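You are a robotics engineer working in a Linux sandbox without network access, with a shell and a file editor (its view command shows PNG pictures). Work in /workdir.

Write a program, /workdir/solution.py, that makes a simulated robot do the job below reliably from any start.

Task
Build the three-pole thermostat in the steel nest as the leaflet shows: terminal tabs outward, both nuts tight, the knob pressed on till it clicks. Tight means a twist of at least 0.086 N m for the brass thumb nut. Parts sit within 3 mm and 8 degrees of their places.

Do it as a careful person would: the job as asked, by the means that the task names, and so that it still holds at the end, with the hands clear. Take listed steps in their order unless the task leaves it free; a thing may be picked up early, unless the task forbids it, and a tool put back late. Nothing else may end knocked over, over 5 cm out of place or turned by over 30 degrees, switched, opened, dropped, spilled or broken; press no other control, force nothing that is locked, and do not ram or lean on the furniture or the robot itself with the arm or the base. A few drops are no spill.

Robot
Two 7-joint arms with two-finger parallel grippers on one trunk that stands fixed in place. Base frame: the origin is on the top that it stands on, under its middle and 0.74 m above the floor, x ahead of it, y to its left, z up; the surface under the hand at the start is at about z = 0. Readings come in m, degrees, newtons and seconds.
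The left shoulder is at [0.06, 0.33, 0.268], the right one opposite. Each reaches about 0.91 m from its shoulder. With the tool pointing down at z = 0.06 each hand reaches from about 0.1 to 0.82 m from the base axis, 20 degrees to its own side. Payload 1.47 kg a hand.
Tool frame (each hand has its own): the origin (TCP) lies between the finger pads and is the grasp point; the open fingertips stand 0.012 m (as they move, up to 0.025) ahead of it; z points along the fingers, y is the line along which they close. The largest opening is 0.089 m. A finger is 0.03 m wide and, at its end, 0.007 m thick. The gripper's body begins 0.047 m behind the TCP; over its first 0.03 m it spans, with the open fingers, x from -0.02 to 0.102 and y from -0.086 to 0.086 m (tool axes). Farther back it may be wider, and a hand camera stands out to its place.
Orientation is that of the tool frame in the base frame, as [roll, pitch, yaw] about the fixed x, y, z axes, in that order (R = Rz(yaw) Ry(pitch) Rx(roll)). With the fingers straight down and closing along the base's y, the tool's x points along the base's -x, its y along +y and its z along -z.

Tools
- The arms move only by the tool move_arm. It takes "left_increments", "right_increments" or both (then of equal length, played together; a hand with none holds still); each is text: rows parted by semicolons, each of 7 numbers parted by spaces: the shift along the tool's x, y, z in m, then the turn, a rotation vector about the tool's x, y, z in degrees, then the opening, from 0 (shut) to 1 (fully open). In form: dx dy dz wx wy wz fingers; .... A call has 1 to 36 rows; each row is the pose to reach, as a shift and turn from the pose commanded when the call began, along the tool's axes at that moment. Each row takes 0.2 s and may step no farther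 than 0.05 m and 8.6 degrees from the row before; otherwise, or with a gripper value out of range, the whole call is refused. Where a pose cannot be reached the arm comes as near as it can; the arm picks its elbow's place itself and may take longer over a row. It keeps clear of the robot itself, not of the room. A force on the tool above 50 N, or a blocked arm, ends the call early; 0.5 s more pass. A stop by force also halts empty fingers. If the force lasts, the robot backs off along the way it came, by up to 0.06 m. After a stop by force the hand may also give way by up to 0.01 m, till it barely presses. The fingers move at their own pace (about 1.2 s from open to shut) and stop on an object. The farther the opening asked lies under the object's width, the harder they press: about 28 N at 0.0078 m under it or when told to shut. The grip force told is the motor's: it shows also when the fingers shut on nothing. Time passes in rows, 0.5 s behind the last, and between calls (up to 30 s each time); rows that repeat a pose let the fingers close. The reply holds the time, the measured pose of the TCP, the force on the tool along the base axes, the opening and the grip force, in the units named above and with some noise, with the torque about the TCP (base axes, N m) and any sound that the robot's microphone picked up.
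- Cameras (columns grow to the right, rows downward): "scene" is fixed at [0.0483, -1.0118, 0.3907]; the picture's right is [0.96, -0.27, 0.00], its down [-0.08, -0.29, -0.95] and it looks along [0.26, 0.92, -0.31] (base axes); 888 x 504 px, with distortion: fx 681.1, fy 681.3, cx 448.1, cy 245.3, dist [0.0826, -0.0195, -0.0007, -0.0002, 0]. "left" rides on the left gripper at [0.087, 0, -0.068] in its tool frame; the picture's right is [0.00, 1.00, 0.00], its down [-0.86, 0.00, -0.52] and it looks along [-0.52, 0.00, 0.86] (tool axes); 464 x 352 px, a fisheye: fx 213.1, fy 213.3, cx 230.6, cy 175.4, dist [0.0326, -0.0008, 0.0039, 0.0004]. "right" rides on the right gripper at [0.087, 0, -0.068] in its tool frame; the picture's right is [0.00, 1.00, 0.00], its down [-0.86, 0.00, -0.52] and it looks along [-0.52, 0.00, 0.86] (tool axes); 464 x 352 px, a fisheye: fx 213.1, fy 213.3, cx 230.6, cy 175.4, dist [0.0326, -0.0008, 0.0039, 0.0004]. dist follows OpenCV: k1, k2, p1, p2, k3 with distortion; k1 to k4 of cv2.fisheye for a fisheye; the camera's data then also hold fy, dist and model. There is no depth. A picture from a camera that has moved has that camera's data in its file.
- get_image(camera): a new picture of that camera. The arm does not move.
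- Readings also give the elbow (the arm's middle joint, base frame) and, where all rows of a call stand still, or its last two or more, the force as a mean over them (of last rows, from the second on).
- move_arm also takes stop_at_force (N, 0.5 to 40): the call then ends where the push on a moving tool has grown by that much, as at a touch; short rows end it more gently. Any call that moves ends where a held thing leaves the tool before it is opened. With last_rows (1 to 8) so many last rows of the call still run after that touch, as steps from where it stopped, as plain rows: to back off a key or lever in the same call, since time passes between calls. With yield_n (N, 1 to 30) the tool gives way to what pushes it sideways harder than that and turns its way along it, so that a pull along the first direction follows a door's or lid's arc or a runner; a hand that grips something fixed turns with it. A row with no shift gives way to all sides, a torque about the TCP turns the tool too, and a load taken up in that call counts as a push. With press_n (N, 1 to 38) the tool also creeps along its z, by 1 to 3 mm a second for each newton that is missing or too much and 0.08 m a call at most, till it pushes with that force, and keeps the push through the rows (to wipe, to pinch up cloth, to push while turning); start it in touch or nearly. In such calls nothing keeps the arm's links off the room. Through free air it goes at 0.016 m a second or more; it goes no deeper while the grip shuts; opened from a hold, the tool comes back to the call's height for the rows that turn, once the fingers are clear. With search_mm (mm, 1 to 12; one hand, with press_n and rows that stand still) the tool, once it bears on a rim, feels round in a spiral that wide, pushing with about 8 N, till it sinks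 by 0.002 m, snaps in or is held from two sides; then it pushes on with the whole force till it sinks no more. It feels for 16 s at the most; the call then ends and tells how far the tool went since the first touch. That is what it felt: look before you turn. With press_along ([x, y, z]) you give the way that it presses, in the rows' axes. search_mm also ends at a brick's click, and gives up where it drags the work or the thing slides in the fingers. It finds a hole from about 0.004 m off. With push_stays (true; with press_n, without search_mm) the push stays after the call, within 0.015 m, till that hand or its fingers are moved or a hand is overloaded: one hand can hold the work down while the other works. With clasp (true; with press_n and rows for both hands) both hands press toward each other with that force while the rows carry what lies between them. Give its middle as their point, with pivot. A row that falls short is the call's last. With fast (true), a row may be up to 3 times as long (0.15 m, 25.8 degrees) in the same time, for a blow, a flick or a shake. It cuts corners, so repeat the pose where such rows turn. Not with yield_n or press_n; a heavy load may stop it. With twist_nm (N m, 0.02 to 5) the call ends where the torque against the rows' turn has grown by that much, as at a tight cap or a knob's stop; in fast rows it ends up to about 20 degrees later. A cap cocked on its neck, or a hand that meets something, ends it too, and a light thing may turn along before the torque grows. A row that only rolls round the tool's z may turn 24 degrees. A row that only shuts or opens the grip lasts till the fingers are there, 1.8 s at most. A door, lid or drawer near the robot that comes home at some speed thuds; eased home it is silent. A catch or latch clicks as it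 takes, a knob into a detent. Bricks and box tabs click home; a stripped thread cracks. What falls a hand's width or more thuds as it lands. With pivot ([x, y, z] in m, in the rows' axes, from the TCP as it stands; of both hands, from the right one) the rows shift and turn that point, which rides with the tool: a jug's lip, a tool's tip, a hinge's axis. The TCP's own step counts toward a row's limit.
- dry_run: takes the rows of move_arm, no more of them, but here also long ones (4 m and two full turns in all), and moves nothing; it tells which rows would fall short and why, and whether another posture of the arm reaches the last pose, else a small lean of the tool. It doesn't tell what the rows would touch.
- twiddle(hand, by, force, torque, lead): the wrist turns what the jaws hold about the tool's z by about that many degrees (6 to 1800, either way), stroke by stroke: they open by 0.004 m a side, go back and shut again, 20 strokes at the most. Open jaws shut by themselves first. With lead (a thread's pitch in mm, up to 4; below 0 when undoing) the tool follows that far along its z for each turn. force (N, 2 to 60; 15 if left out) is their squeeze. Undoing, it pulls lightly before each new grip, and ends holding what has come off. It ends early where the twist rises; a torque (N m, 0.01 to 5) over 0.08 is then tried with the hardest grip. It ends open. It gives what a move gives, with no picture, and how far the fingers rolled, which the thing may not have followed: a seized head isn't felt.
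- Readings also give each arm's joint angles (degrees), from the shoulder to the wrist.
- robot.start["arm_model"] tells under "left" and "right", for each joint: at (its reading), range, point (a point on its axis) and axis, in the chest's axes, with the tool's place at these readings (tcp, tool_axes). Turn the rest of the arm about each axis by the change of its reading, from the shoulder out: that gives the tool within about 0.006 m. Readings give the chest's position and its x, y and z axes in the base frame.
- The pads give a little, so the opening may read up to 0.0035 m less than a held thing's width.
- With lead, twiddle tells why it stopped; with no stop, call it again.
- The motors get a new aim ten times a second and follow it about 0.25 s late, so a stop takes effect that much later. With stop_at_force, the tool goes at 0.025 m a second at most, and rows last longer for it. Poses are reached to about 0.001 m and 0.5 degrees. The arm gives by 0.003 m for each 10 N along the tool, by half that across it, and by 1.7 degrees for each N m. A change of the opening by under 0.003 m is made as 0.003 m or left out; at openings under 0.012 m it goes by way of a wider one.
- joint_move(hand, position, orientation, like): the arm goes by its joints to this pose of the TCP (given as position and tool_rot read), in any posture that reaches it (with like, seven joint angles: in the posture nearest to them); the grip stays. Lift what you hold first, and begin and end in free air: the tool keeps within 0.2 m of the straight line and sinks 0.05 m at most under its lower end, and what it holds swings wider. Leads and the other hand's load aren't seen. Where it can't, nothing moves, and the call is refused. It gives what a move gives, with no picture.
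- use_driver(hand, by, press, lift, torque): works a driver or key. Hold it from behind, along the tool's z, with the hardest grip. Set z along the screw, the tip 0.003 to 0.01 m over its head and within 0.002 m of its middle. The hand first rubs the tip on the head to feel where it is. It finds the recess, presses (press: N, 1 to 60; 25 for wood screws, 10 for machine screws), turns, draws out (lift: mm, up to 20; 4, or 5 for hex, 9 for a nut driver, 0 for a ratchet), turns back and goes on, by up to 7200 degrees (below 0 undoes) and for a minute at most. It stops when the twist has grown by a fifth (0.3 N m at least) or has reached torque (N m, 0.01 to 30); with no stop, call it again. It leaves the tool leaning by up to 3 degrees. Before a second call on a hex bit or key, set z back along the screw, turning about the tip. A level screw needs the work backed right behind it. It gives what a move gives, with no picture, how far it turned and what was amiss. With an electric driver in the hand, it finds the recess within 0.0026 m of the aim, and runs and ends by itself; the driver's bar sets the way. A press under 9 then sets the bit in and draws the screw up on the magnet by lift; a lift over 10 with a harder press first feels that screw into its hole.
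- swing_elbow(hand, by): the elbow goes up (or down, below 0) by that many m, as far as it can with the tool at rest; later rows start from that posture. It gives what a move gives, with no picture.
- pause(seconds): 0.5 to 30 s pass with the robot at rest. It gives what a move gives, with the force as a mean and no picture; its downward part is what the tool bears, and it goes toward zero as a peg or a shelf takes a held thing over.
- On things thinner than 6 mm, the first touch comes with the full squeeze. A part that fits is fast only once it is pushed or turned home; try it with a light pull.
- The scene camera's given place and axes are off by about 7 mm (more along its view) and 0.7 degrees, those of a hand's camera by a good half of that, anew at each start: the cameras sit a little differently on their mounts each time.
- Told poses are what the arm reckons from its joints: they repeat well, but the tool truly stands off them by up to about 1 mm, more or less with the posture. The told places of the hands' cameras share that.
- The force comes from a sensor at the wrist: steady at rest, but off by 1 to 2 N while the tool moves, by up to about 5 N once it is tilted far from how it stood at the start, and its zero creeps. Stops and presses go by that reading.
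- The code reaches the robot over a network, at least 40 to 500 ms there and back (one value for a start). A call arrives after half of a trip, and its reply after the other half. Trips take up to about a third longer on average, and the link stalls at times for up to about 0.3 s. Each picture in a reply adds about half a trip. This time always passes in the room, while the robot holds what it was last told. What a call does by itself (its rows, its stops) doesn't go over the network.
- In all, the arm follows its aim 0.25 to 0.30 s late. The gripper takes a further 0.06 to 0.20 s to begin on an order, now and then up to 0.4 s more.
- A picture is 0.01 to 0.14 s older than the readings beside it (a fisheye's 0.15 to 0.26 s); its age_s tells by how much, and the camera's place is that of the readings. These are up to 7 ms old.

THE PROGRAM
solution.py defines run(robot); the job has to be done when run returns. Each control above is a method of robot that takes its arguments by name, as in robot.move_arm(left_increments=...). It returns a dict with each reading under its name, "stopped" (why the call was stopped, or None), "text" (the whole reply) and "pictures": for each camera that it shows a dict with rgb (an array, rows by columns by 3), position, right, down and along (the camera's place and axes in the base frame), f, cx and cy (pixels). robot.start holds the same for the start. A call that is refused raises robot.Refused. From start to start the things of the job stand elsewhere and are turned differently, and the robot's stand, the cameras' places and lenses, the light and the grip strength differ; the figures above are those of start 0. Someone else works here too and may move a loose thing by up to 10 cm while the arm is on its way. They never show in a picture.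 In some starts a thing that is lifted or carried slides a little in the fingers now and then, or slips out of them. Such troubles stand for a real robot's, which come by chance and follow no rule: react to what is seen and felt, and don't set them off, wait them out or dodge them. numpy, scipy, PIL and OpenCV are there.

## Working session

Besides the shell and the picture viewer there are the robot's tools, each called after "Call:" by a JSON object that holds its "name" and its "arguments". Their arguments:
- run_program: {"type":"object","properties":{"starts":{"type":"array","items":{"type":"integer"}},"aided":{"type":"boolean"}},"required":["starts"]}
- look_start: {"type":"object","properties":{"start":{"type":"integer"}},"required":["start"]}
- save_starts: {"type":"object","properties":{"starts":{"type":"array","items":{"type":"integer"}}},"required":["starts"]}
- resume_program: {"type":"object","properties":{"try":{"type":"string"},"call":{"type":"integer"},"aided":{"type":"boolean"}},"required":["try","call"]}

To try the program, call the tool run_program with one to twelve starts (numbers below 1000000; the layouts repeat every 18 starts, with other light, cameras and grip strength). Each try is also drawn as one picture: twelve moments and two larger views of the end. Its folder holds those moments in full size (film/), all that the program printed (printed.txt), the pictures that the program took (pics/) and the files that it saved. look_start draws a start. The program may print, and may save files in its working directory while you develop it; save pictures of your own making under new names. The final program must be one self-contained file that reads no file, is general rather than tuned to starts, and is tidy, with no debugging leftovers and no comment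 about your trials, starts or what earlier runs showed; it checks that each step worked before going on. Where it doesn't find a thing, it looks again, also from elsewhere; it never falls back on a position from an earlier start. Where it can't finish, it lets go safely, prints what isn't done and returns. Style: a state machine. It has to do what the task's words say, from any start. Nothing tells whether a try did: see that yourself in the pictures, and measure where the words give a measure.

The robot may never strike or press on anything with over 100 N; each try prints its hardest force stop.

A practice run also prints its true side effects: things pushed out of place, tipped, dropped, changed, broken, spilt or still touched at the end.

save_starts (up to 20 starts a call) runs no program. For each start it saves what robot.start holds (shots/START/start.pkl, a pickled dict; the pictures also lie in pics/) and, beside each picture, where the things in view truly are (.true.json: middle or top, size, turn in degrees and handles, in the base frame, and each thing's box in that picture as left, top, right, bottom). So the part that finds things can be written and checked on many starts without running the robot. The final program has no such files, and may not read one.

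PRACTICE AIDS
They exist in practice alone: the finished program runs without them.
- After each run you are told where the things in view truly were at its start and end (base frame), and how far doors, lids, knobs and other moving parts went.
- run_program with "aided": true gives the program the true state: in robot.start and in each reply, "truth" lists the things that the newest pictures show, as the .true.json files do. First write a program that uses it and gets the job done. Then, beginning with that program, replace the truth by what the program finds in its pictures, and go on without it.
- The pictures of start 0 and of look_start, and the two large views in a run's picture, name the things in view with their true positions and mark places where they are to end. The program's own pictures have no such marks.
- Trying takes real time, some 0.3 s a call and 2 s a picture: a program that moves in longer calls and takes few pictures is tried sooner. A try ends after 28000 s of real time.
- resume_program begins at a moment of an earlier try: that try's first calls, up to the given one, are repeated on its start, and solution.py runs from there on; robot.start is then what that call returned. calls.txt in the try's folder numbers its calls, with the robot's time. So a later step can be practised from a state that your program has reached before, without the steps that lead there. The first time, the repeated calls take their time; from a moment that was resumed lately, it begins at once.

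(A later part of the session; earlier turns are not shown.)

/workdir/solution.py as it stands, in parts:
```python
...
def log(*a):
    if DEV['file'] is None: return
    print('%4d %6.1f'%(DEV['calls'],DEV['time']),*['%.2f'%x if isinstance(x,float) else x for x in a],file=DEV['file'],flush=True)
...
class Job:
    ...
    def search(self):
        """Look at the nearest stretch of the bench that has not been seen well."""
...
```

Call:
{"name": "run_program", "arguments": {"starts": [21,22,23,28,11,30,13,14,15,34,17,18], "aided": true}}

```text
start 21: the program ran to its end; ended at 1593 s after 582 calls; force stops 0; side effects: none; picture: runs/024_start21/film.png
truly, at the start (base frame, m): ceramic switch body middle [0.839, -0.09, 0.036], turned 129.0 degrees; brass terminal middle [0.643, 0.054, 0.013], turned 166.0 degrees; brass terminal middle [0.6, 0.061, 0.013], turned 171.0 degrees; brass terminal middle [0.556, 0.069, 0.013], turned 176.0 degrees; brass terminal middle [0.635, 0.008, 0.013], turned 166.0 degrees; brass terminal middle [0.592, 0.016, 0.013], turned 171.0 degrees; brass terminal middle [0.548, 0.024, 0.013], turned 176.0 degrees; contact bridge middle [0.598, -0.128, 0.02], turned -147.0 degrees; contact bridge middle [0.56, -0.15, 0.02], turned -151.0 degrees; contact bridge middle [0.522, -0.172, 0.02], turned -155.0 degrees; pusher yoke middle [0.323, 0.164, 0.005], turned -68.0 degrees; sensor capsule middle [0.262, -0.113, 0.008], turned 92.0 degrees; spindle bracket middle [0.245, 0.0, 0.016], turned 6.0 degrees; brass thumb nut middle [0.135, 0.068, 0.005], turned 117.0 degrees; brass thumb nut middle [0.078, -0.217, 0.005], turned -53.0 degrees; dial knob middle [0.158, 0.237, 0.01], turned -149.0 degrees
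truly, at the end (base frame, m): ceramic switch body middle [0.4, -0.03, 0.048], turned 180.0 degrees; brass terminal middle [0.381, -0.054, 0.029], turned 0.0 degrees; brass terminal middle [0.419, -0.006, 0.029], turned 180.0 degrees; brass terminal middle [0.419, -0.053, 0.029], turned 0.0 degrees; brass terminal middle [0.4, -0.006, 0.029], turned 180.0 degrees; brass terminal middle [0.399, -0.054, 0.029], turned 0.0 degrees; brass terminal middle [0.38, -0.006, 0.029], turned 180.0 degrees; contact bridge middle [0.418, -0.03, 0.035], turned -180.0 degrees; contact bridge middle [0.381, -0.03, 0.035], turned -179.0 degrees; contact bridge middle [0.4, -0.029, 0.036], turned -180.0 degrees; pusher yoke middle [0.4, -0.029, 0.055], turned 1.0 degrees; sensor capsule middle [0.4, -0.032, 0.064], turned -179.0 degrees; spindle bracket middle [0.4, -0.029, 0.084], turned 0.0 degrees; brass thumb nut middle [0.365, -0.03, 0.081], turned 83.0 degrees; brass thumb nut middle [0.435, -0.03, 0.081], turned -139.0 degrees; dial knob middle [0.4, -0.029, 0.097], turned -45.0 degrees
search: no free way for the left hand
The thermostat is built.

start 22: the program ran to its end; ended at 1227 s after 465 calls; force stops 0; side effects: none; picture: runs/024_start22/film.png
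truly, at the start (base frame, m): ceramic switch body middle [0.5, 0.165, 0.036], turned -30.0 degrees; brass terminal middle [0.318, 0.08, 0.013], turned -110.0 degrees; brass terminal middle [0.305, 0.037, 0.013], turned -105.0 degrees; brass terminal middle [0.293, -0.005, 0.013], turned -100.0 degrees; brass terminal middle [0.362, 0.067, 0.013], turned -110.0 degrees; brass terminal middle [0.35, 0.025, 0.013], turned -105.0 degrees; brass terminal middle [0.337, -0.018, 0.013], turned -100.0 degrees; contact bridge middle [0.484, -0.022, 0.02], turned -80.0 degrees; contact bridge middle [0.489, -0.066, 0.02], turned -84.0 degrees; contact bridge middle [0.494, -0.11, 0.02], turned -88.0 degrees; pusher yoke middle [0.466, -0.432, 0.005], turned -156.0 degrees; sensor capsule middle [0.405, -0.316, 0.008], turned 103.0 degrees; spindle bracket middle [0.233, -0.218, 0.016], turned 103.0 degrees; brass thumb nut middle [0.656, -0.473, 0.005], turned 172.0 degrees; brass thumb nut middle [0.218, -0.341, 0.005], turned -149.0 degrees; dial knob middle [0.517, -0.241, 0.01], turned -172.0 degrees
truly, at the end (base frame, m): ceramic switch body middle [0.38, -0.2, 0.048], turned -90.0 degrees; brass terminal middle [0.355, -0.182, 0.029], turned -90.0 degrees; brass terminal middle [0.403, -0.22, 0.029], turned 90.0 degrees; brass terminal middle [0.355, -0.201, 0.029], turned -91.0 degrees; brass terminal middle [0.355, -0.219, 0.029], turned -90.0 degrees; contact bridge middle [0.379, -0.182, 0.035], turned -90.0 degrees; contact bridge middle [0.38, -0.201, 0.036], turned -90.0 degrees; contact bridge middle [0.379, -0.219, 0.035], turned -91.0 degrees; pusher yoke middle [0.379, -0.2, 0.055], turned 90.0 degrees; sensor capsule middle [0.381, -0.2, 0.064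], turned -90.0 degrees; spindle bracket middle [0.38, -0.2, 0.084], turned -90.0 degrees; brass thumb nut middle [0.38, -0.235, 0.081], turned -84.0 degrees; dial knob middle [0.38, -0.2, 0.097], turned -111.0 degrees
carry: stopped in row 6 (right hand): the held thing left the tool; the commanded pose is now the measured one
The thermostat is built.

start 23: the program ran to its end; ended at 1491 s after 654 calls; force stops 0; side effects: none; picture: runs/024_start23/film.png
truly, at the start (base frame, m): ceramic switch body middle [0.157, -0.187, 0.036], turned 30.0 degrees; brass terminal middle [0.267, -0.093, 0.013], turned 1.0 degrees; brass terminal middle [0.311, -0.089, 0.013], turned 6.0 degrees; brass terminal middle [0.356, -0.085, 0.013], turned 11.0 degrees; brass terminal middle [0.263, -0.047, 0.013], turned 1.0 degrees; brass terminal middle [0.307, -0.043, 0.013], turned 6.0 degrees; brass terminal middle [0.351, -0.039, 0.013], turned 11.0 degrees; contact bridge middle [0.249, 0.144, 0.02], turned 30.0 degrees; contact bridge middle [0.288, 0.165, 0.02], turned 26.0 degrees; contact bridge middle [0.327, 0.185, 0.02], turned 22.0 degrees; pusher yoke middle [0.455, 0.124, 0.005], turned 65.0 degrees; sensor capsule middle [0.54, -0.114, 0.008], turned -56.0 degrees; spindle bracket middle [0.79, 0.02, 0.016], turned 52.0 degrees; brass thumb nut middle [0.79, -0.087, 0.005], turned -128.0 degrees; brass thumb nut middle [0.599, 0.034, 0.005], turned -89.0 degrees; dial knob middle [0.697, -0.135, 0.01], turned -13.0 degrees
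truly, at the end (base frame, m): ceramic switch body middle [0.499, 0.03, 0.048], turned 0.0 degrees; brass terminal middle [0.5, 0.005, 0.029], turned 0.0 degrees; brass terminal middle [0.481, 0.005, 0.029], turned 0.0 degrees; brass terminal middle [0.519, 0.006, 0.029], turned 0.0 degrees; contact bridge middle [0.481, 0.029, 0.035], turned 0.0 degrees; contact bridge middle [0.518, 0.029, 0.035], turned 0.0 degrees; contact bridge middle [0.5, 0.029, 0.036], turned 0.0 degrees; pusher yoke middle [0.5, 0.029, 0.055], turned 0.0 degrees; sensor capsule middle [0.5, 0.031, 0.064], turned 0.0 degrees; spindle bracket middle [0.499, 0.03, 0.084], turned -1.0 degrees; brass thumb nut middle [0.464, 0.03, 0.081], turned -149.0 degrees; brass thumb nut middle [0.534, 0.03, 0.081], turned -89.0 degrees; dial knob middle [0.499, 0.03, 0.097], turned -44.0 degrees; bridge tray middle [0.288, 0.165, 0.007], turned 27.0 degrees; leaflet middle [0.618, 0.298, 0.133], turned 1.0 degrees
The thermostat is built.

start 28: the program ran to its end; ended at 1266 s after 465 calls; force stops 0; side effects: none; picture: runs/024_start28/film.png
truly, at the start (base frame, m): ceramic switch body middle [0.261, 0.398, 0.036], turned 5.0 degrees; brass terminal middle [0.187, 0.227, 0.013], turned -124.0 degrees; brass terminal middle [0.164, 0.189, 0.013], turned -119.0 degrees; brass terminal middle [0.142, 0.15, 0.013], turned -114.0 degrees; brass terminal middle [0.226, 0.204, 0.013], turned -124.0 degrees; brass terminal middle [0.204, 0.165, 0.013], turned -119.0 degrees; brass terminal middle [0.182, 0.127, 0.013], turned -114.0 degrees; contact bridge middle [0.406, 0.295, 0.02], turned -86.0 degrees; contact bridge middle [0.406, 0.251, 0.02], turned -90.0 degrees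; contact bridge middle [0.407, 0.207, 0.02], turned -94.0 degrees; pusher yoke middle [0.411, 0.066, 0.005], turned 161.0 degrees; sensor capsule middle [0.346, -0.15, 0.008], turned -18.0 degrees; spindle bracket middle [0.267, -0.444, 0.016], turned 98.0 degrees; brass thumb nut middle [0.363, -0.259, 0.005], turned -142.0 degrees; brass thumb nut middle [0.447, -0.159, 0.005], turned -44.0 degrees; dial knob middle [0.214, -0.201, 0.01], turned 20.0 degrees
truly, at the end (base frame, m): ceramic switch body middle [0.33, 0.0, 0.048], turned -90.0 degrees; brass terminal middle [0.306, 0.001, 0.029], turned -90.0 degrees; brass terminal middle [0.354, 0.001, 0.029], turned 90.0 degrees; brass terminal middle [0.306, -0.019, 0.029], turned -90.0 degrees; brass terminal middle [0.306, 0.019, 0.029], turned -90.0 degrees; brass terminal middle [0.354, 0.02, 0.029], turned 90.0 degrees; contact bridge middle [0.329, 0.02, 0.035], turned -90.0 degrees; contact bridge middle [0.33, 0.0, 0.036], turned -90.0 degrees; contact bridge middle [0.33, -0.019, 0.035], turned -90.0 degrees; pusher yoke middle [0.329, 0.001, 0.055], turned 91.0 degrees; sensor capsule middle [0.332, 0.0, 0.064], turned -88.0 degrees; spindle bracket middle [0.329, 0.0, 0.084], turned -89.0 degrees; brass thumb nut middle [0.33, 0.035, 0.081], turned 1.0 degrees; brass thumb nut middle [0.33, -0.035, 0.081], turned -37.0 degrees; dial knob middle [0.329, 0.0, 0.097], turned 50.0 degrees; bridge tray middle [0.406, 0.251, 0.007], turned -89.0 degrees
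The thermostat is built.

start 11: the program ran to its end; ended at 1242 s after 456 calls; force stops 0; side effects: none; picture: runs/024_start11/film.png
truly, at the start (base frame, m): ceramic switch body middle [0.271, 0.311, 0.036], turned 81.0 degrees; brass terminal middle [0.143, 0.109, 0.013], turned -86.0 degrees; brass terminal middle [0.149, 0.065, 0.013], turned -81.0 degrees; brass terminal middle [0.155, 0.021, 0.013], turned -76.0 degrees; brass terminal middle [0.188, 0.115, 0.013], turned -86.0 degrees; brass terminal middle [0.194, 0.071, 0.013], turned -81.0 degrees; brass terminal middle [0.2, 0.027, 0.013], turned -76.0 degrees; contact bridge middle [0.419, 0.173, 0.02], turned -113.0 degrees; contact bridge middle [0.4, 0.134, 0.02], turned -117.0 degrees; contact bridge middle [0.38, 0.094, 0.02], turned -121.0 degrees; pusher yoke middle [0.162, -0.066, 0.005], turned -22.0 degrees; sensor capsule middle [0.483, -0.415, 0.008], turned -137.0 degrees; spindle bracket middle [0.431, -0.085, 0.016], turned -3.0 degrees; brass thumb nut middle [0.418, -0.163, 0.005], turned -73.0 degrees; brass thumb nut middle [0.154, -0.455, 0.005], turned 43.0 degrees; dial knob middle [0.235, -0.154, 0.01], turned 51.0 degrees
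truly, at the end (base frame, m): ceramic switch body middle [0.33, -0.049, 0.048], turned 90.0 degrees; brass terminal middle [0.306, -0.05, 0.029], turned -90.0 degrees; brass terminal middle [0.353, -0.069, 0.029], turned 90.0 degrees; brass terminal middle [0.306, -0.069, 0.029], turned -90.0 degrees; brass terminal middle [0.354, -0.049, 0.029], turned 89.0 degrees; brass terminal middle [0.305, -0.03, 0.029], turned -90.0 degrees; contact bridge middle [0.329, -0.068, 0.035], turned -90.0 degrees; contact bridge middle [0.33, -0.049, 0.036], turned -90.0 degrees; contact bridge middle [0.329, -0.031, 0.035], turned -90.0 degrees; pusher yoke middle [0.329, -0.049, 0.055], turned -90.0 degrees; sensor capsule middle [0.331, -0.049, 0.064], turned -90.0 degrees; spindle bracket middle [0.33, -0.049, 0.084], turned 90.0 degrees; brass thumb nut middle [0.33, -0.084, 0.081], turned -75.0 degrees; brass thumb nut middle [0.33, -0.014, 0.081], turned 14.0 degrees; dial knob middle [0.33, -0.049, 0.097], turned 68.0 degrees
The thermostat is built.

start 30: the program ran to its end; ended at 1185 s after 444 calls; force stops 0; side effects: none; picture: runs/024_start30/film.png
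truly, at the start (base frame, m): ceramic switch body middle [0.472, 0.012, 0.036], turned 59.0 degrees; brass terminal middle [0.141, 0.13, 0.013], turned -93.0 degrees; brass terminal middle [0.142, 0.086, 0.013], turned -88.0 degrees; brass terminal middle [0.143, 0.041, 0.013], turned -83.0 degrees; brass terminal middle [0.187, 0.131, 0.013], turned -93.0 degrees; brass terminal middle [0.188, 0.087, 0.013], turned -88.0 degrees; brass terminal middle [0.189, 0.042, 0.013], turned -83.0 degrees; contact bridge middle [0.313, 0.258, 0.02], turned -67.0 degrees; contact bridge middle [0.328, 0.217, 0.02], turned -71.0 degrees; contact bridge middle [0.343, 0.176, 0.02], turned -75.0 degrees; pusher yoke middle [0.419, -0.237, 0.005], turned -173.0 degrees; sensor capsule middle [0.452, -0.126, 0.008], turned -87.0 degrees; spindle bracket middle [0.25, -0.301, 0.016], turned 156.0 degrees; brass thumb nut middle [0.299, -0.134, 0.005], turned 139.0 degrees; brass thumb nut middle [0.062, -0.155, 0.005], turned -123.0 degrees; dial knob middle [0.23, -0.216, 0.01], turned -100.0 degrees
truly, at the end (base frame, m): ceramic switch body middle [0.33, -0.05, 0.048], turned 90.0 degrees; brass terminal middle [0.306, -0.049, 0.029], turned -90.0 degrees; brass terminal middle [0.354, -0.068, 0.029], turned 90.0 degrees; brass terminal middle [0.306, -0.068, 0.029], turned -90.0 degrees; brass terminal middle [0.305, -0.031, 0.029], turned -90.0 degrees; contact bridge middle [0.329, -0.031, 0.035], turned -90.0 degrees; contact bridge middle [0.33, -0.05, 0.036], turned -90.0 degrees; contact bridge middle [0.329, -0.068, 0.035], turned -90.0 degrees; pusher yoke middle [0.329, -0.05, 0.055], turned -90.0 degrees; sensor capsule middle [0.332, -0.05, 0.064], turned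 -90.0 degrees; spindle bracket middle [0.33, -0.05, 0.084], turned 90.0 degrees; brass thumb nut middle [0.33, -0.085, 0.081], turned 131.0 degrees; brass thumb nut middle [0.33, -0.015, 0.081], turned -121.0 degrees; dial knob middle [0.33, -0.05, 0.097], turned 154.0 degrees
The thermostat is built.

start 13: the program ran to its end; ended at 1109 s after 418 calls; force stops 0; side effects: none; picture: runs/024_start13/film.png
truly, at the start (base frame, m): ceramic switch body middle [0.629, 0.371, 0.036], turned 1.0 degrees; brass terminal middle [0.283, 0.254, 0.013], turned -130.0 degrees; brass terminal middle [0.257, 0.218, 0.013], turned -125.0 degrees; brass terminal middle [0.23, 0.183, 0.013], turned -120.0 degrees; brass terminal middle [0.32, 0.227, 0.013], turned -130.0 degrees; brass terminal middle [0.294, 0.191, 0.013], turned -125.0 degrees; brass terminal middle [0.267, 0.155, 0.013], turned -120.0 degrees; contact bridge middle [0.484, 0.283, 0.02], turned -101.0 degrees; contact bridge middle [0.473, 0.24, 0.02], turned -105.0 degrees; contact bridge middle [0.462, 0.198, 0.02], turned -109.0 degrees; pusher yoke middle [0.473, -0.222, 0.005], turned -137.0 degrees; sensor capsule middle [0.218, -0.186, 0.008], turned -57.0 degrees; spindle bracket middle [0.576, -0.277, 0.016], turned -48.0 degrees; brass thumb nut middle [0.54, -0.056, 0.005], turned 145.0 degrees; brass thumb nut middle [0.502, -0.116, 0.005], turned -151.0 degrees; dial knob middle [0.406, -0.364, 0.01], turned 176.0 degrees
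truly, at the end (base frame, m): ceramic switch body middle [0.38, 0.05, 0.048], turned -90.0 degrees; brass terminal middle [0.404, 0.032, 0.029], turned 91.0 degrees; brass terminal middle [0.356, 0.05, 0.029], turned -90.0 degrees; brass terminal middle [0.356, 0.031, 0.029], turned -90.0 degrees; brass terminal middle [0.404, 0.05, 0.029], turned 90.0 degrees; brass terminal middle [0.404, 0.069, 0.029], turned 90.0 degrees; brass terminal middle [0.356, 0.069, 0.029], turned -90.0 degrees; contact bridge middle [0.38, 0.069, 0.035], turned -91.0 degrees; contact bridge middle [0.38, 0.032, 0.035], turned -89.0 degrees; contact bridge middle [0.38, 0.05, 0.036], turned -90.0 degrees; pusher yoke middle [0.38, 0.05, 0.055], turned -89.0 degrees; sensor capsule middle [0.382, 0.05, 0.064], turned -88.0 degrees; spindle bracket middle [0.381, 0.05, 0.084], turned 91.0 degrees; brass thumb nut middle [0.38, 0.085, 0.081], turned 61.0 degrees; brass thumb nut middle [0.38, 0.015, 0.081], turned -145.0 degrees; dial knob middle [0.381, 0.05, 0.097], turned -124.0 degrees
The thermostat is built.

start 14: the program ran to its end; ended at 1359 s after 493 calls; force stops 0; side effects: none; picture: runs/024_start14/film.png
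truly, at the start (base frame, m): ceramic switch body middle [0.09, 0.184, 0.036], turned -30.0 degrees; brass terminal middle [0.224, 0.181, 0.013], turned -94.0 degrees; brass terminal middle [0.224, 0.136, 0.013], turned -89.0 degrees; brass terminal middle [0.224, 0.092, 0.013], turned -84.0 degrees; brass terminal middle [0.27, 0.181, 0.013], turned -94.0 degrees; brass terminal middle [0.27, 0.136, 0.013], turned -89.0 degrees; brass terminal middle [0.27, 0.092, 0.013], turned -84.0 degrees; contact bridge middle [0.397, 0.219, 0.02], turned -86.0 degrees; contact bridge middle [0.397, 0.175, 0.02], turned -90.0 degrees; contact bridge middle [0.398, 0.131, 0.02], turned -94.0 degrees; pusher yoke middle [0.254, -0.484, 0.005], turned -19.0 degrees; sensor capsule middle [0.166, -0.19, 0.008], turned 50.0 degrees; spindle bracket middle [0.385, -0.046, 0.016], turned -18.0 degrees; brass thumb nut middle [0.337, -0.219, 0.005], turned 100.0 degrees; brass thumb nut middle [0.359, -0.288, 0.005], turned 46.0 degrees; dial knob middle [0.464, -0.458, 0.01], turned -122.0 degrees
truly, at the end (base frame, m): ceramic switch body middle [0.28, -0.05, 0.048], turned -90.0 degrees; brass terminal middle [0.304, -0.05, 0.029], turned 90.0 degrees; brass terminal middle [0.304, -0.069, 0.029], turned 90.0 degrees; brass terminal middle [0.256, -0.069, 0.029], turned -90.0 degrees; brass terminal middle [0.256, -0.05, 0.029], turned -90.0 degrees; brass terminal middle [0.256, -0.031, 0.029], turned -90.0 degrees; brass terminal middle [0.304, -0.031, 0.029], turned 90.0 degrees; contact bridge middle [0.28, -0.031, 0.035], turned -90.0 degrees; contact bridge middle [0.28, -0.069, 0.035], turned -90.0 degrees; contact bridge middle [0.28, -0.05, 0.036], turned -90.0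 degrees; pusher yoke middle [0.28, -0.05, 0.055], turned -90.0 degrees; sensor capsule middle [0.283, -0.051, 0.064], turned -90.0 degrees; spindle bracket middle [0.28, -0.05, 0.084], turned -90.0 degrees; brass thumb nut middle [0.28, -0.085, 0.081], turned 103.0 degrees; brass thumb nut middle [0.28, -0.015, 0.081], turned 36.0 degrees; dial knob middle [0.28, -0.05, 0.097], turned -16.0 degrees
carry: stopped in row 15 (right hand): the held thing left the tool; the commanded pose is now the measured one
The thermostat is built.

start 15: the program ran to its end; ended at 1160 s after 426 calls; force stops 0; side effects: none; picture: runs/024_start15/film.png
truly, at the start (base frame, m): ceramic switch body middle [0.322, 0.293, 0.036], turned 26.0 degrees; brass terminal middle [0.271, 0.147, 0.013], turned -112.0 degrees; brass terminal middle [0.257, 0.105, 0.013], turned -107.0 degrees; brass terminal middle [0.243, 0.063, 0.013], turned -102.0 degrees; brass terminal middle [0.315, 0.133, 0.013], turned -112.0 degrees; brass terminal middle [0.301, 0.091, 0.013], turned -107.0 degrees; brass terminal middle [0.287, 0.049, 0.013], turned -102.0 degrees; contact bridge middle [0.465, 0.037, 0.02], turned -99.0 degrees; contact bridge middle [0.456, -0.006, 0.02], turned -103.0 degrees; contact bridge middle [0.447, -0.049, 0.02], turned -107.0 degrees; pusher yoke middle [0.365, -0.39, 0.005], turned -10.0 degrees; sensor capsule middle [0.345, -0.277, 0.008], turned -85.0 degrees; spindle bracket middle [0.483, -0.29, 0.016], turned -131.0 degrees; brass thumb nut middle [0.514, -0.58, 0.005], turned -120.0 degrees; brass thumb nut middle [0.592, -0.391, 0.005], turned -170.0 degrees; dial knob middle [0.29, -0.47, 0.01], turned 30.0 degrees
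truly, at the end (base frame, m): ceramic switch body middle [0.38, -0.15, 0.048], turned -90.0 degrees; brass terminal middle [0.355, -0.15, 0.029], turned -90.0 degrees; brass terminal middle [0.356, -0.169, 0.029], turned -91.0 degrees; brass terminal middle [0.355, -0.131, 0.029], turned -90.0 degrees; brass terminal middle [0.404, -0.169, 0.029], turned 90.0 degrees; brass terminal middle [0.403, -0.131, 0.029], turned 90.0 degrees; contact bridge middle [0.38, -0.169, 0.035], turned -90.0 degrees; contact bridge middle [0.379, -0.131, 0.035], turned -89.0 degrees; contact bridge middle [0.38, -0.15, 0.036], turned -90.0 degrees; pusher yoke middle [0.379, -0.149, 0.055], turned 91.0 degrees; sensor capsule middle [0.382, -0.149, 0.064], turned -89.0 degrees; spindle bracket middle [0.379, -0.15, 0.084], turned -90.0 degrees; brass thumb nut middle [0.38, -0.115, 0.081], turned -34.0 degrees; brass thumb nut middle [0.38, -0.185, 0.081], turned -175.0 degrees; dial knob middle [0.379, -0.15, 0.097], turned 89.0 degrees
The thermostat is built.

start 34: the program ran to its end; ended at 1129 s after 424 calls; force stops 0; side effects: none; picture: runs/024_start34/film.png
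truly, at the start (base frame, m): ceramic switch body middle [0.391, 0.348, 0.036], turned 74.0 degrees; brass terminal middle [0.304, 0.177, 0.013], turned -92.0 degrees; brass terminal middle [0.306, 0.132, 0.013], turned -87.0 degrees; brass terminal middle [0.308, 0.088, 0.013], turned -82.0 degrees; brass terminal middle [0.35, 0.178, 0.013], turned -92.0 degrees; brass terminal middle [0.352, 0.134, 0.013], turned -87.0 degrees; brass terminal middle [0.354, 0.09, 0.013], turned -82.0 degrees; contact bridge middle [0.489, 0.131, 0.02], turned -81.0 degrees; contact bridge middle [0.494, 0.087, 0.02], turned -85.0 degrees; contact bridge middle [0.499, 0.043, 0.02], turned -89.0 degrees; pusher yoke middle [0.189, -0.028, 0.005], turned -1.0 degrees; sensor capsule middle [0.627, -0.371, 0.008], turned 48.0 degrees; spindle bracket middle [0.246, -0.317, 0.016], turned 118.0 degrees; brass thumb nut middle [0.483, -0.21, 0.005], turned -40.0 degrees; brass thumb nut middle [0.404, -0.436, 0.005], turned -168.0 degrees; dial knob middle [0.507, -0.267, 0.01], turned -89.0 degrees
truly, at the end (base frame, m): ceramic switch body middle [0.38, -0.05, 0.048], turned -90.0 degrees; brass terminal middle [0.403, -0.051, 0.029], turned 90.0 degrees; brass terminal middle [0.403, -0.032, 0.029], turned 90.0 degrees; brass terminal middle [0.356, -0.051, 0.029], turned -90.0 degrees; brass terminal middle [0.404, -0.07, 0.029], turned 90.0 degrees; brass terminal middle [0.355, -0.031, 0.029], turned -90.0 degrees; brass terminal middle [0.356, -0.07, 0.029], turned -90.0 degrees; contact bridge middle [0.379, -0.07, 0.035], turned -90.0 degrees; contact bridge middle [0.379, -0.032, 0.035], turned -90.0 degrees; contact bridge middle [0.38, -0.051, 0.036], turned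 -90.0 degrees; pusher yoke middle [0.379, -0.051, 0.055], turned -90.0 degrees; sensor capsule middle [0.382, -0.051, 0.064], turned -90.0 degrees; spindle bracket middle [0.379, -0.05, 0.084], turned 89.0 degrees; brass thumb nut middle [0.38, -0.085, 0.081], turned -34.0 degrees; brass thumb nut middle [0.379, -0.015, 0.081], turned -122.0 degrees; dial knob middle [0.379, -0.05, 0.097], turned -89.0 degrees
The thermostat is built.

start 17: the program ran to its end; ended at 1214 s after 425 calls; force stops 0; side effects: none; picture: runs/024_start17/film.png
truly, at the start (base frame, m): ceramic switch body middle [0.388, 0.384, 0.036], turned 136.0 degrees; brass terminal middle [0.204, 0.105, 0.013], turned -108.0 degrees; brass terminal middle [0.193, 0.062, 0.013], turned -103.0 degrees; brass terminal middle [0.182, 0.019, 0.013], turned -98.0 degrees; brass terminal middle [0.249, 0.094, 0.013], turned -108.0 degrees; brass terminal middle [0.238, 0.051, 0.013], turned -103.0 degrees; brass terminal middle [0.227, 0.008, 0.013], turned -98.0 degrees; contact bridge middle [0.413, 0.186, 0.02], turned -62.0 degrees; contact bridge middle [0.432, 0.146, 0.02], turned -66.0 degrees; contact bridge middle [0.45, 0.106, 0.02], turned -70.0 degrees; pusher yoke middle [0.45, -0.448, 0.005], turned 131.0 degrees; sensor capsule middle [0.391, -0.294, 0.008], turned -91.0 degrees; spindle bracket middle [0.27, -0.292, 0.016], turned 26.0 degrees; brass thumb nut middle [0.271, -0.187, 0.005], turned -109.0 degrees; brass thumb nut middle [0.373, -0.164, 0.005], turned 69.0 degrees; dial knob middle [0.537, -0.066, 0.01], turned 7.0 degrees
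truly, at the end (base frame, m): ceramic switch body middle [0.38, -0.05, 0.048], turned 90.0 degrees; brass terminal middle [0.355, -0.05, 0.029], turned -91.0 degrees; brass terminal middle [0.356, -0.031, 0.029], turned -89.0 degrees; brass terminal middle [0.404, -0.069, 0.029], turned 90.0 degrees; brass terminal middle [0.404, -0.031, 0.029], turned 89.0 degrees; brass terminal middle [0.356, -0.069, 0.029], turned -91.0 degrees; contact bridge middle [0.38, -0.069, 0.035], turned -89.0 degrees; contact bridge middle [0.38, -0.031, 0.035], turned -89.0 degrees; contact bridge middle [0.38, -0.05, 0.036], turned -90.0 degrees; pusher yoke middle [0.38, -0.049, 0.055], turned -90.0 degrees; sensor capsule middle [0.382, -0.049, 0.064], turned -91.0 degrees; spindle bracket middle [0.38, -0.05, 0.084], turned 90.0 degrees; brass thumb nut middle [0.38, -0.015, 0.081], turned -149.0 degrees; brass thumb nut middle [0.38, -0.085, 0.081], turned 58.0 degrees; dial knob middle [0.38, -0.05, 0.097], turned -37.0 degrees
The thermostat is built.

start 18: the program ran to its end; ended at 1240 s after 470 calls; force stops 0; side effects: none; picture: runs/024_start18/film.png
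truly, at the start (base frame, m): ceramic switch body middle [0.222, 0.233, 0.036], turned -124.0 degrees; brass terminal middle [0.195, 0.076, 0.013], turned -107.0 degrees; brass terminal middle [0.185, 0.032, 0.013], turned -102.0 degrees; brass terminal middle [0.176, -0.011, 0.013], turned -97.0 degrees; brass terminal middle [0.24, 0.065, 0.013], turned -107.0 degrees; brass terminal middle [0.23, 0.022, 0.013], turned -102.0 degrees; brass terminal middle [0.221, -0.021, 0.013], turned -97.0 degrees; contact bridge middle [0.404, 0.064, 0.02], turned -59.0 degrees; contact bridge middle [0.425, 0.025, 0.02], turned -63.0 degrees; contact bridge middle [0.445, -0.013, 0.02], turned -67.0 degrees; pusher yoke middle [0.222, -0.238, 0.005], turned 136.0 degrees; sensor capsule middle [0.492, -0.486, 0.008], turned -2.0 degrees; spindle bracket middle [0.331, -0.487, 0.016], turned -163.0 degrees; brass thumb nut middle [0.334, -0.254, 0.005], turned 84.0 degrees; brass thumb nut middle [0.395, -0.363, 0.005], turned 162.0 degrees; dial knob middle [0.413, -0.23, 0.01], turned 33.0 degrees
truly, at the end (base frame, m): ceramic switch body middle [0.33, -0.15, 0.048], turned 90.0 degrees; brass terminal middle [0.306, -0.15, 0.029], turned -90.0 degrees; brass terminal middle [0.306, -0.131, 0.029], turned -90.0 degrees; brass terminal middle [0.354, -0.131, 0.029], turned 91.0 degrees; brass terminal middle [0.355, -0.15, 0.029], turned 91.0 degrees; brass terminal middle [0.355, -0.169, 0.029], turned 90.0 degrees; brass terminal middle [0.306, -0.169, 0.029], turned -90.0 degrees; contact bridge middle [0.331, -0.169, 0.035], turned -90.0 degrees; contact bridge middle [0.331, -0.131, 0.035], turned -90.0 degrees; contact bridge middle [0.331, -0.15, 0.036],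 turned -90.0 degrees; pusher yoke middle [0.33, -0.15, 0.055], turned -90.0 degrees; sensor capsule middle [0.332, -0.15, 0.064], turned -90.0 degrees; spindle bracket middle [0.33, -0.15, 0.084], turned 90.0 degrees; brass thumb nut middle [0.33, -0.185, 0.081], turned 91.0 degrees; brass thumb nut middle [0.33, -0.115, 0.081], turned 126.0 degrees; dial knob middle [0.33, -0.15, 0.097], turned -15.0 degrees
carry: the left hand does not get there
carry: stopped in row 9 (right hand): the held thing left the tool; the commanded pose is now the measured one
The thermostat is built.
```

```bash
cd /workdir; mkdir -p old/v024; cp dev/*.py solution.py old/v024/; cat > /tmp/stat.py <<'E'
import re,glob,collections,sys,numpy as np
rows=collections.defaultdict(list); lifts=[]; F=[]
for f in sorted(glob.glob('/workdir/runs/%s_start*/log.txt'%sys.argv[1])):
    cur=None; notes=[]; cnt=collections.Counter()
    for l in open(f):
        m=re.search(r'== (\w+) (.*)',l)
        if m:
            state,step=m.group(1),m.group(2).strip(); cnt[state]+=1
            if state=='insert': cur=[]; rows[re.sub(r' \d','',step) if not step.startswith('terminal') else ('term_mid' if step[-1] in '56' else 'term')].append(cur)
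        m=re.search(r'touch \[.*?\] lift (\S+): (\S+) (\S+) (\S+) off .* F \[(.*)\]',l)
        if m: cur.append(float(m.group(3))); lifts.append(float(m.group(1))); F.append([float(x) for x in m.group(5).split()])
        if 'TROUBLE' in l: notes.append('%s %s@%s: %s'%(step,state,l.split()[0],l.split('TROUBLE')[1].strip()[:60]))
        if 'NOT SEATED' in l: notes.append(step+' NOT SEATED')
        m=re.search(r'rolled (\d+)',l)
        if m and '~' not in l and not 2050<int(m.group(1))<2450: notes.append('rolled '+m.group(1))
        m=re.search(r'true load off \[(.*?)\]',l)
        if m and state=='align' and abs(float(m.group(1).split()[2]))>1.6: notes.append('slide %s %s'%(step[:4],m.group(1).split()[2]))
    print(f.split('/')[3][4:],{k:cnt[k] for k in('search','approach','align','set_down','inspect') if cnt[k]},notes)
for k,v in rows.items():
    n=collections.Counter(len(r) for r in v); last=[r[-1] for r in v if r]
    print('%-12s'%k,dict(sorted(n.items())),'last',np.percentile(last,[0,50,100]).round(1),'first',np.percentile([r[0] for r in v if r],[0,50,100]).round(1), [r for r in v if len(r)>4][:4])
print('lift',np.percentile([x for x in lifts if x>1.2],[0,5,50,95,100]).round(1),'Fz',np.percentile(np.array(F)[:,2],[0,5,50,95,100]).round(1))
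E
python /tmp/stat.py 024
```

```text
start11 {'search': 2, 'approach': 17, 'align': 16, 'set_down': 1} ['slide brid 3.4', 'slide brid 2.11']
start13 {'approach': 17, 'align': 16} ['slide term 2.8']
start14 {'search': 6, 'approach': 19, 'align': 16, 'set_down': 2} ['slide swit 1.8', 'slide term 2.02', 'yoke carry@329: stopped in row 15 (right hand): the held thing left the tool']
start15 {'search': 3, 'approach': 16, 'align': 16} ['slide term 2.94']
start17 {'approach': 17, 'align': 16} []
start18 {'approach': 17, 'align': 17} ['switch body carry@43: the left hand does not get there', 'slide yoke 3.21', 'bracket carry@363: stopped in row 9 (right hand): the held thing left the tool;', 'slide brac -3.56']
start21 {'search': 21, 'approach': 20, 'align': 21, 'set_down': 3} ['yoke search@356: no free way for the left hand']
start22 {'approach': 20, 'align': 16, 'set_down': 2} ['yoke carry@272: stopped in row 6 (right hand): the held thing left the tool;']
start23 {'search': 1, 'approach': 20, 'align': 32, 'set_down': 3} ['slide term -2.26', 'slide term 1.71', 'slide brid 1.66']
start28 {'approach': 18, 'align': 17, 'set_down': 2} []
start30 {'approach': 19, 'align': 20, 'set_down': 1} []
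start34 {'search': 3, 'approach': 16, 'align': 16} []
switch body  {1: 11, 3: 1} last [-0.6 -0.2  0.7] first [-0.6 -0.2  4.6] []
term         {2: 42, 4: 5, 5: 1, 8: 1} last [-0.4  0.   6.6] first [3.2 6.7 8.2] [[6.5, 6.2, 6.9, 6.4, -0.1], [5.4, 6.7, 6.8, 6.7, 6.7, 6.8, 5.9, 6.6]]
term_mid     {2: 20, 4: 3, 7: 1, 8: 2} last [2.7 4.4 6.8] first [4.8 6.8 7.6] [[5.6, 6.5, 6.9, 6.8, 5.8, 7.0, 6.2, 6.5], [6.9, 6.7, 6.8, 6.8, 6.5, 6.8, 6.2, 6.8], [7.1, 6.0, 6.2, 5.8, 6.0, 6.2, 5.6]]
bridge       {2: 28, 4: 6, 7: 2} last [-0.3  0.   0.7] first [6.6 7.3 8. ] [[7.3, 6.7, 6.7, 6.3, 6.1, 6.8, -0.2], [7.4, 6.9, 6.6, 6.1, 5.9, 6.8, -0.3]]
yoke         {1: 9, 3: 2, 7: 1} last [-0.4  0.   2.8] first [-0.2  0.  22.1] [[22.1, 22.1, 22.0, 22.0, 21.8, 7.8, -0.2]]
capsule      {1: 12} last [-1.2 -0.2  0.6] first [-1.2 -0.2  0.6] []
bracket      {1: 11, 4: 1} last [-1.2 -0.4  0.2] first [-1.2 -0.4  9.8] []
nut          {2: 24} last [4.5 4.7 5.2] first [7.3 8.  9. ] []
knob         {1: 8, 3: 3, 4: 1} last [0.8 1.2 1.7] first [ 0.8  1.6 11.1] []
lift [1.3 1.5 2.8 4.2 6.4] Fz [-2.3  0.1  2.5  4.2  6.1]
```

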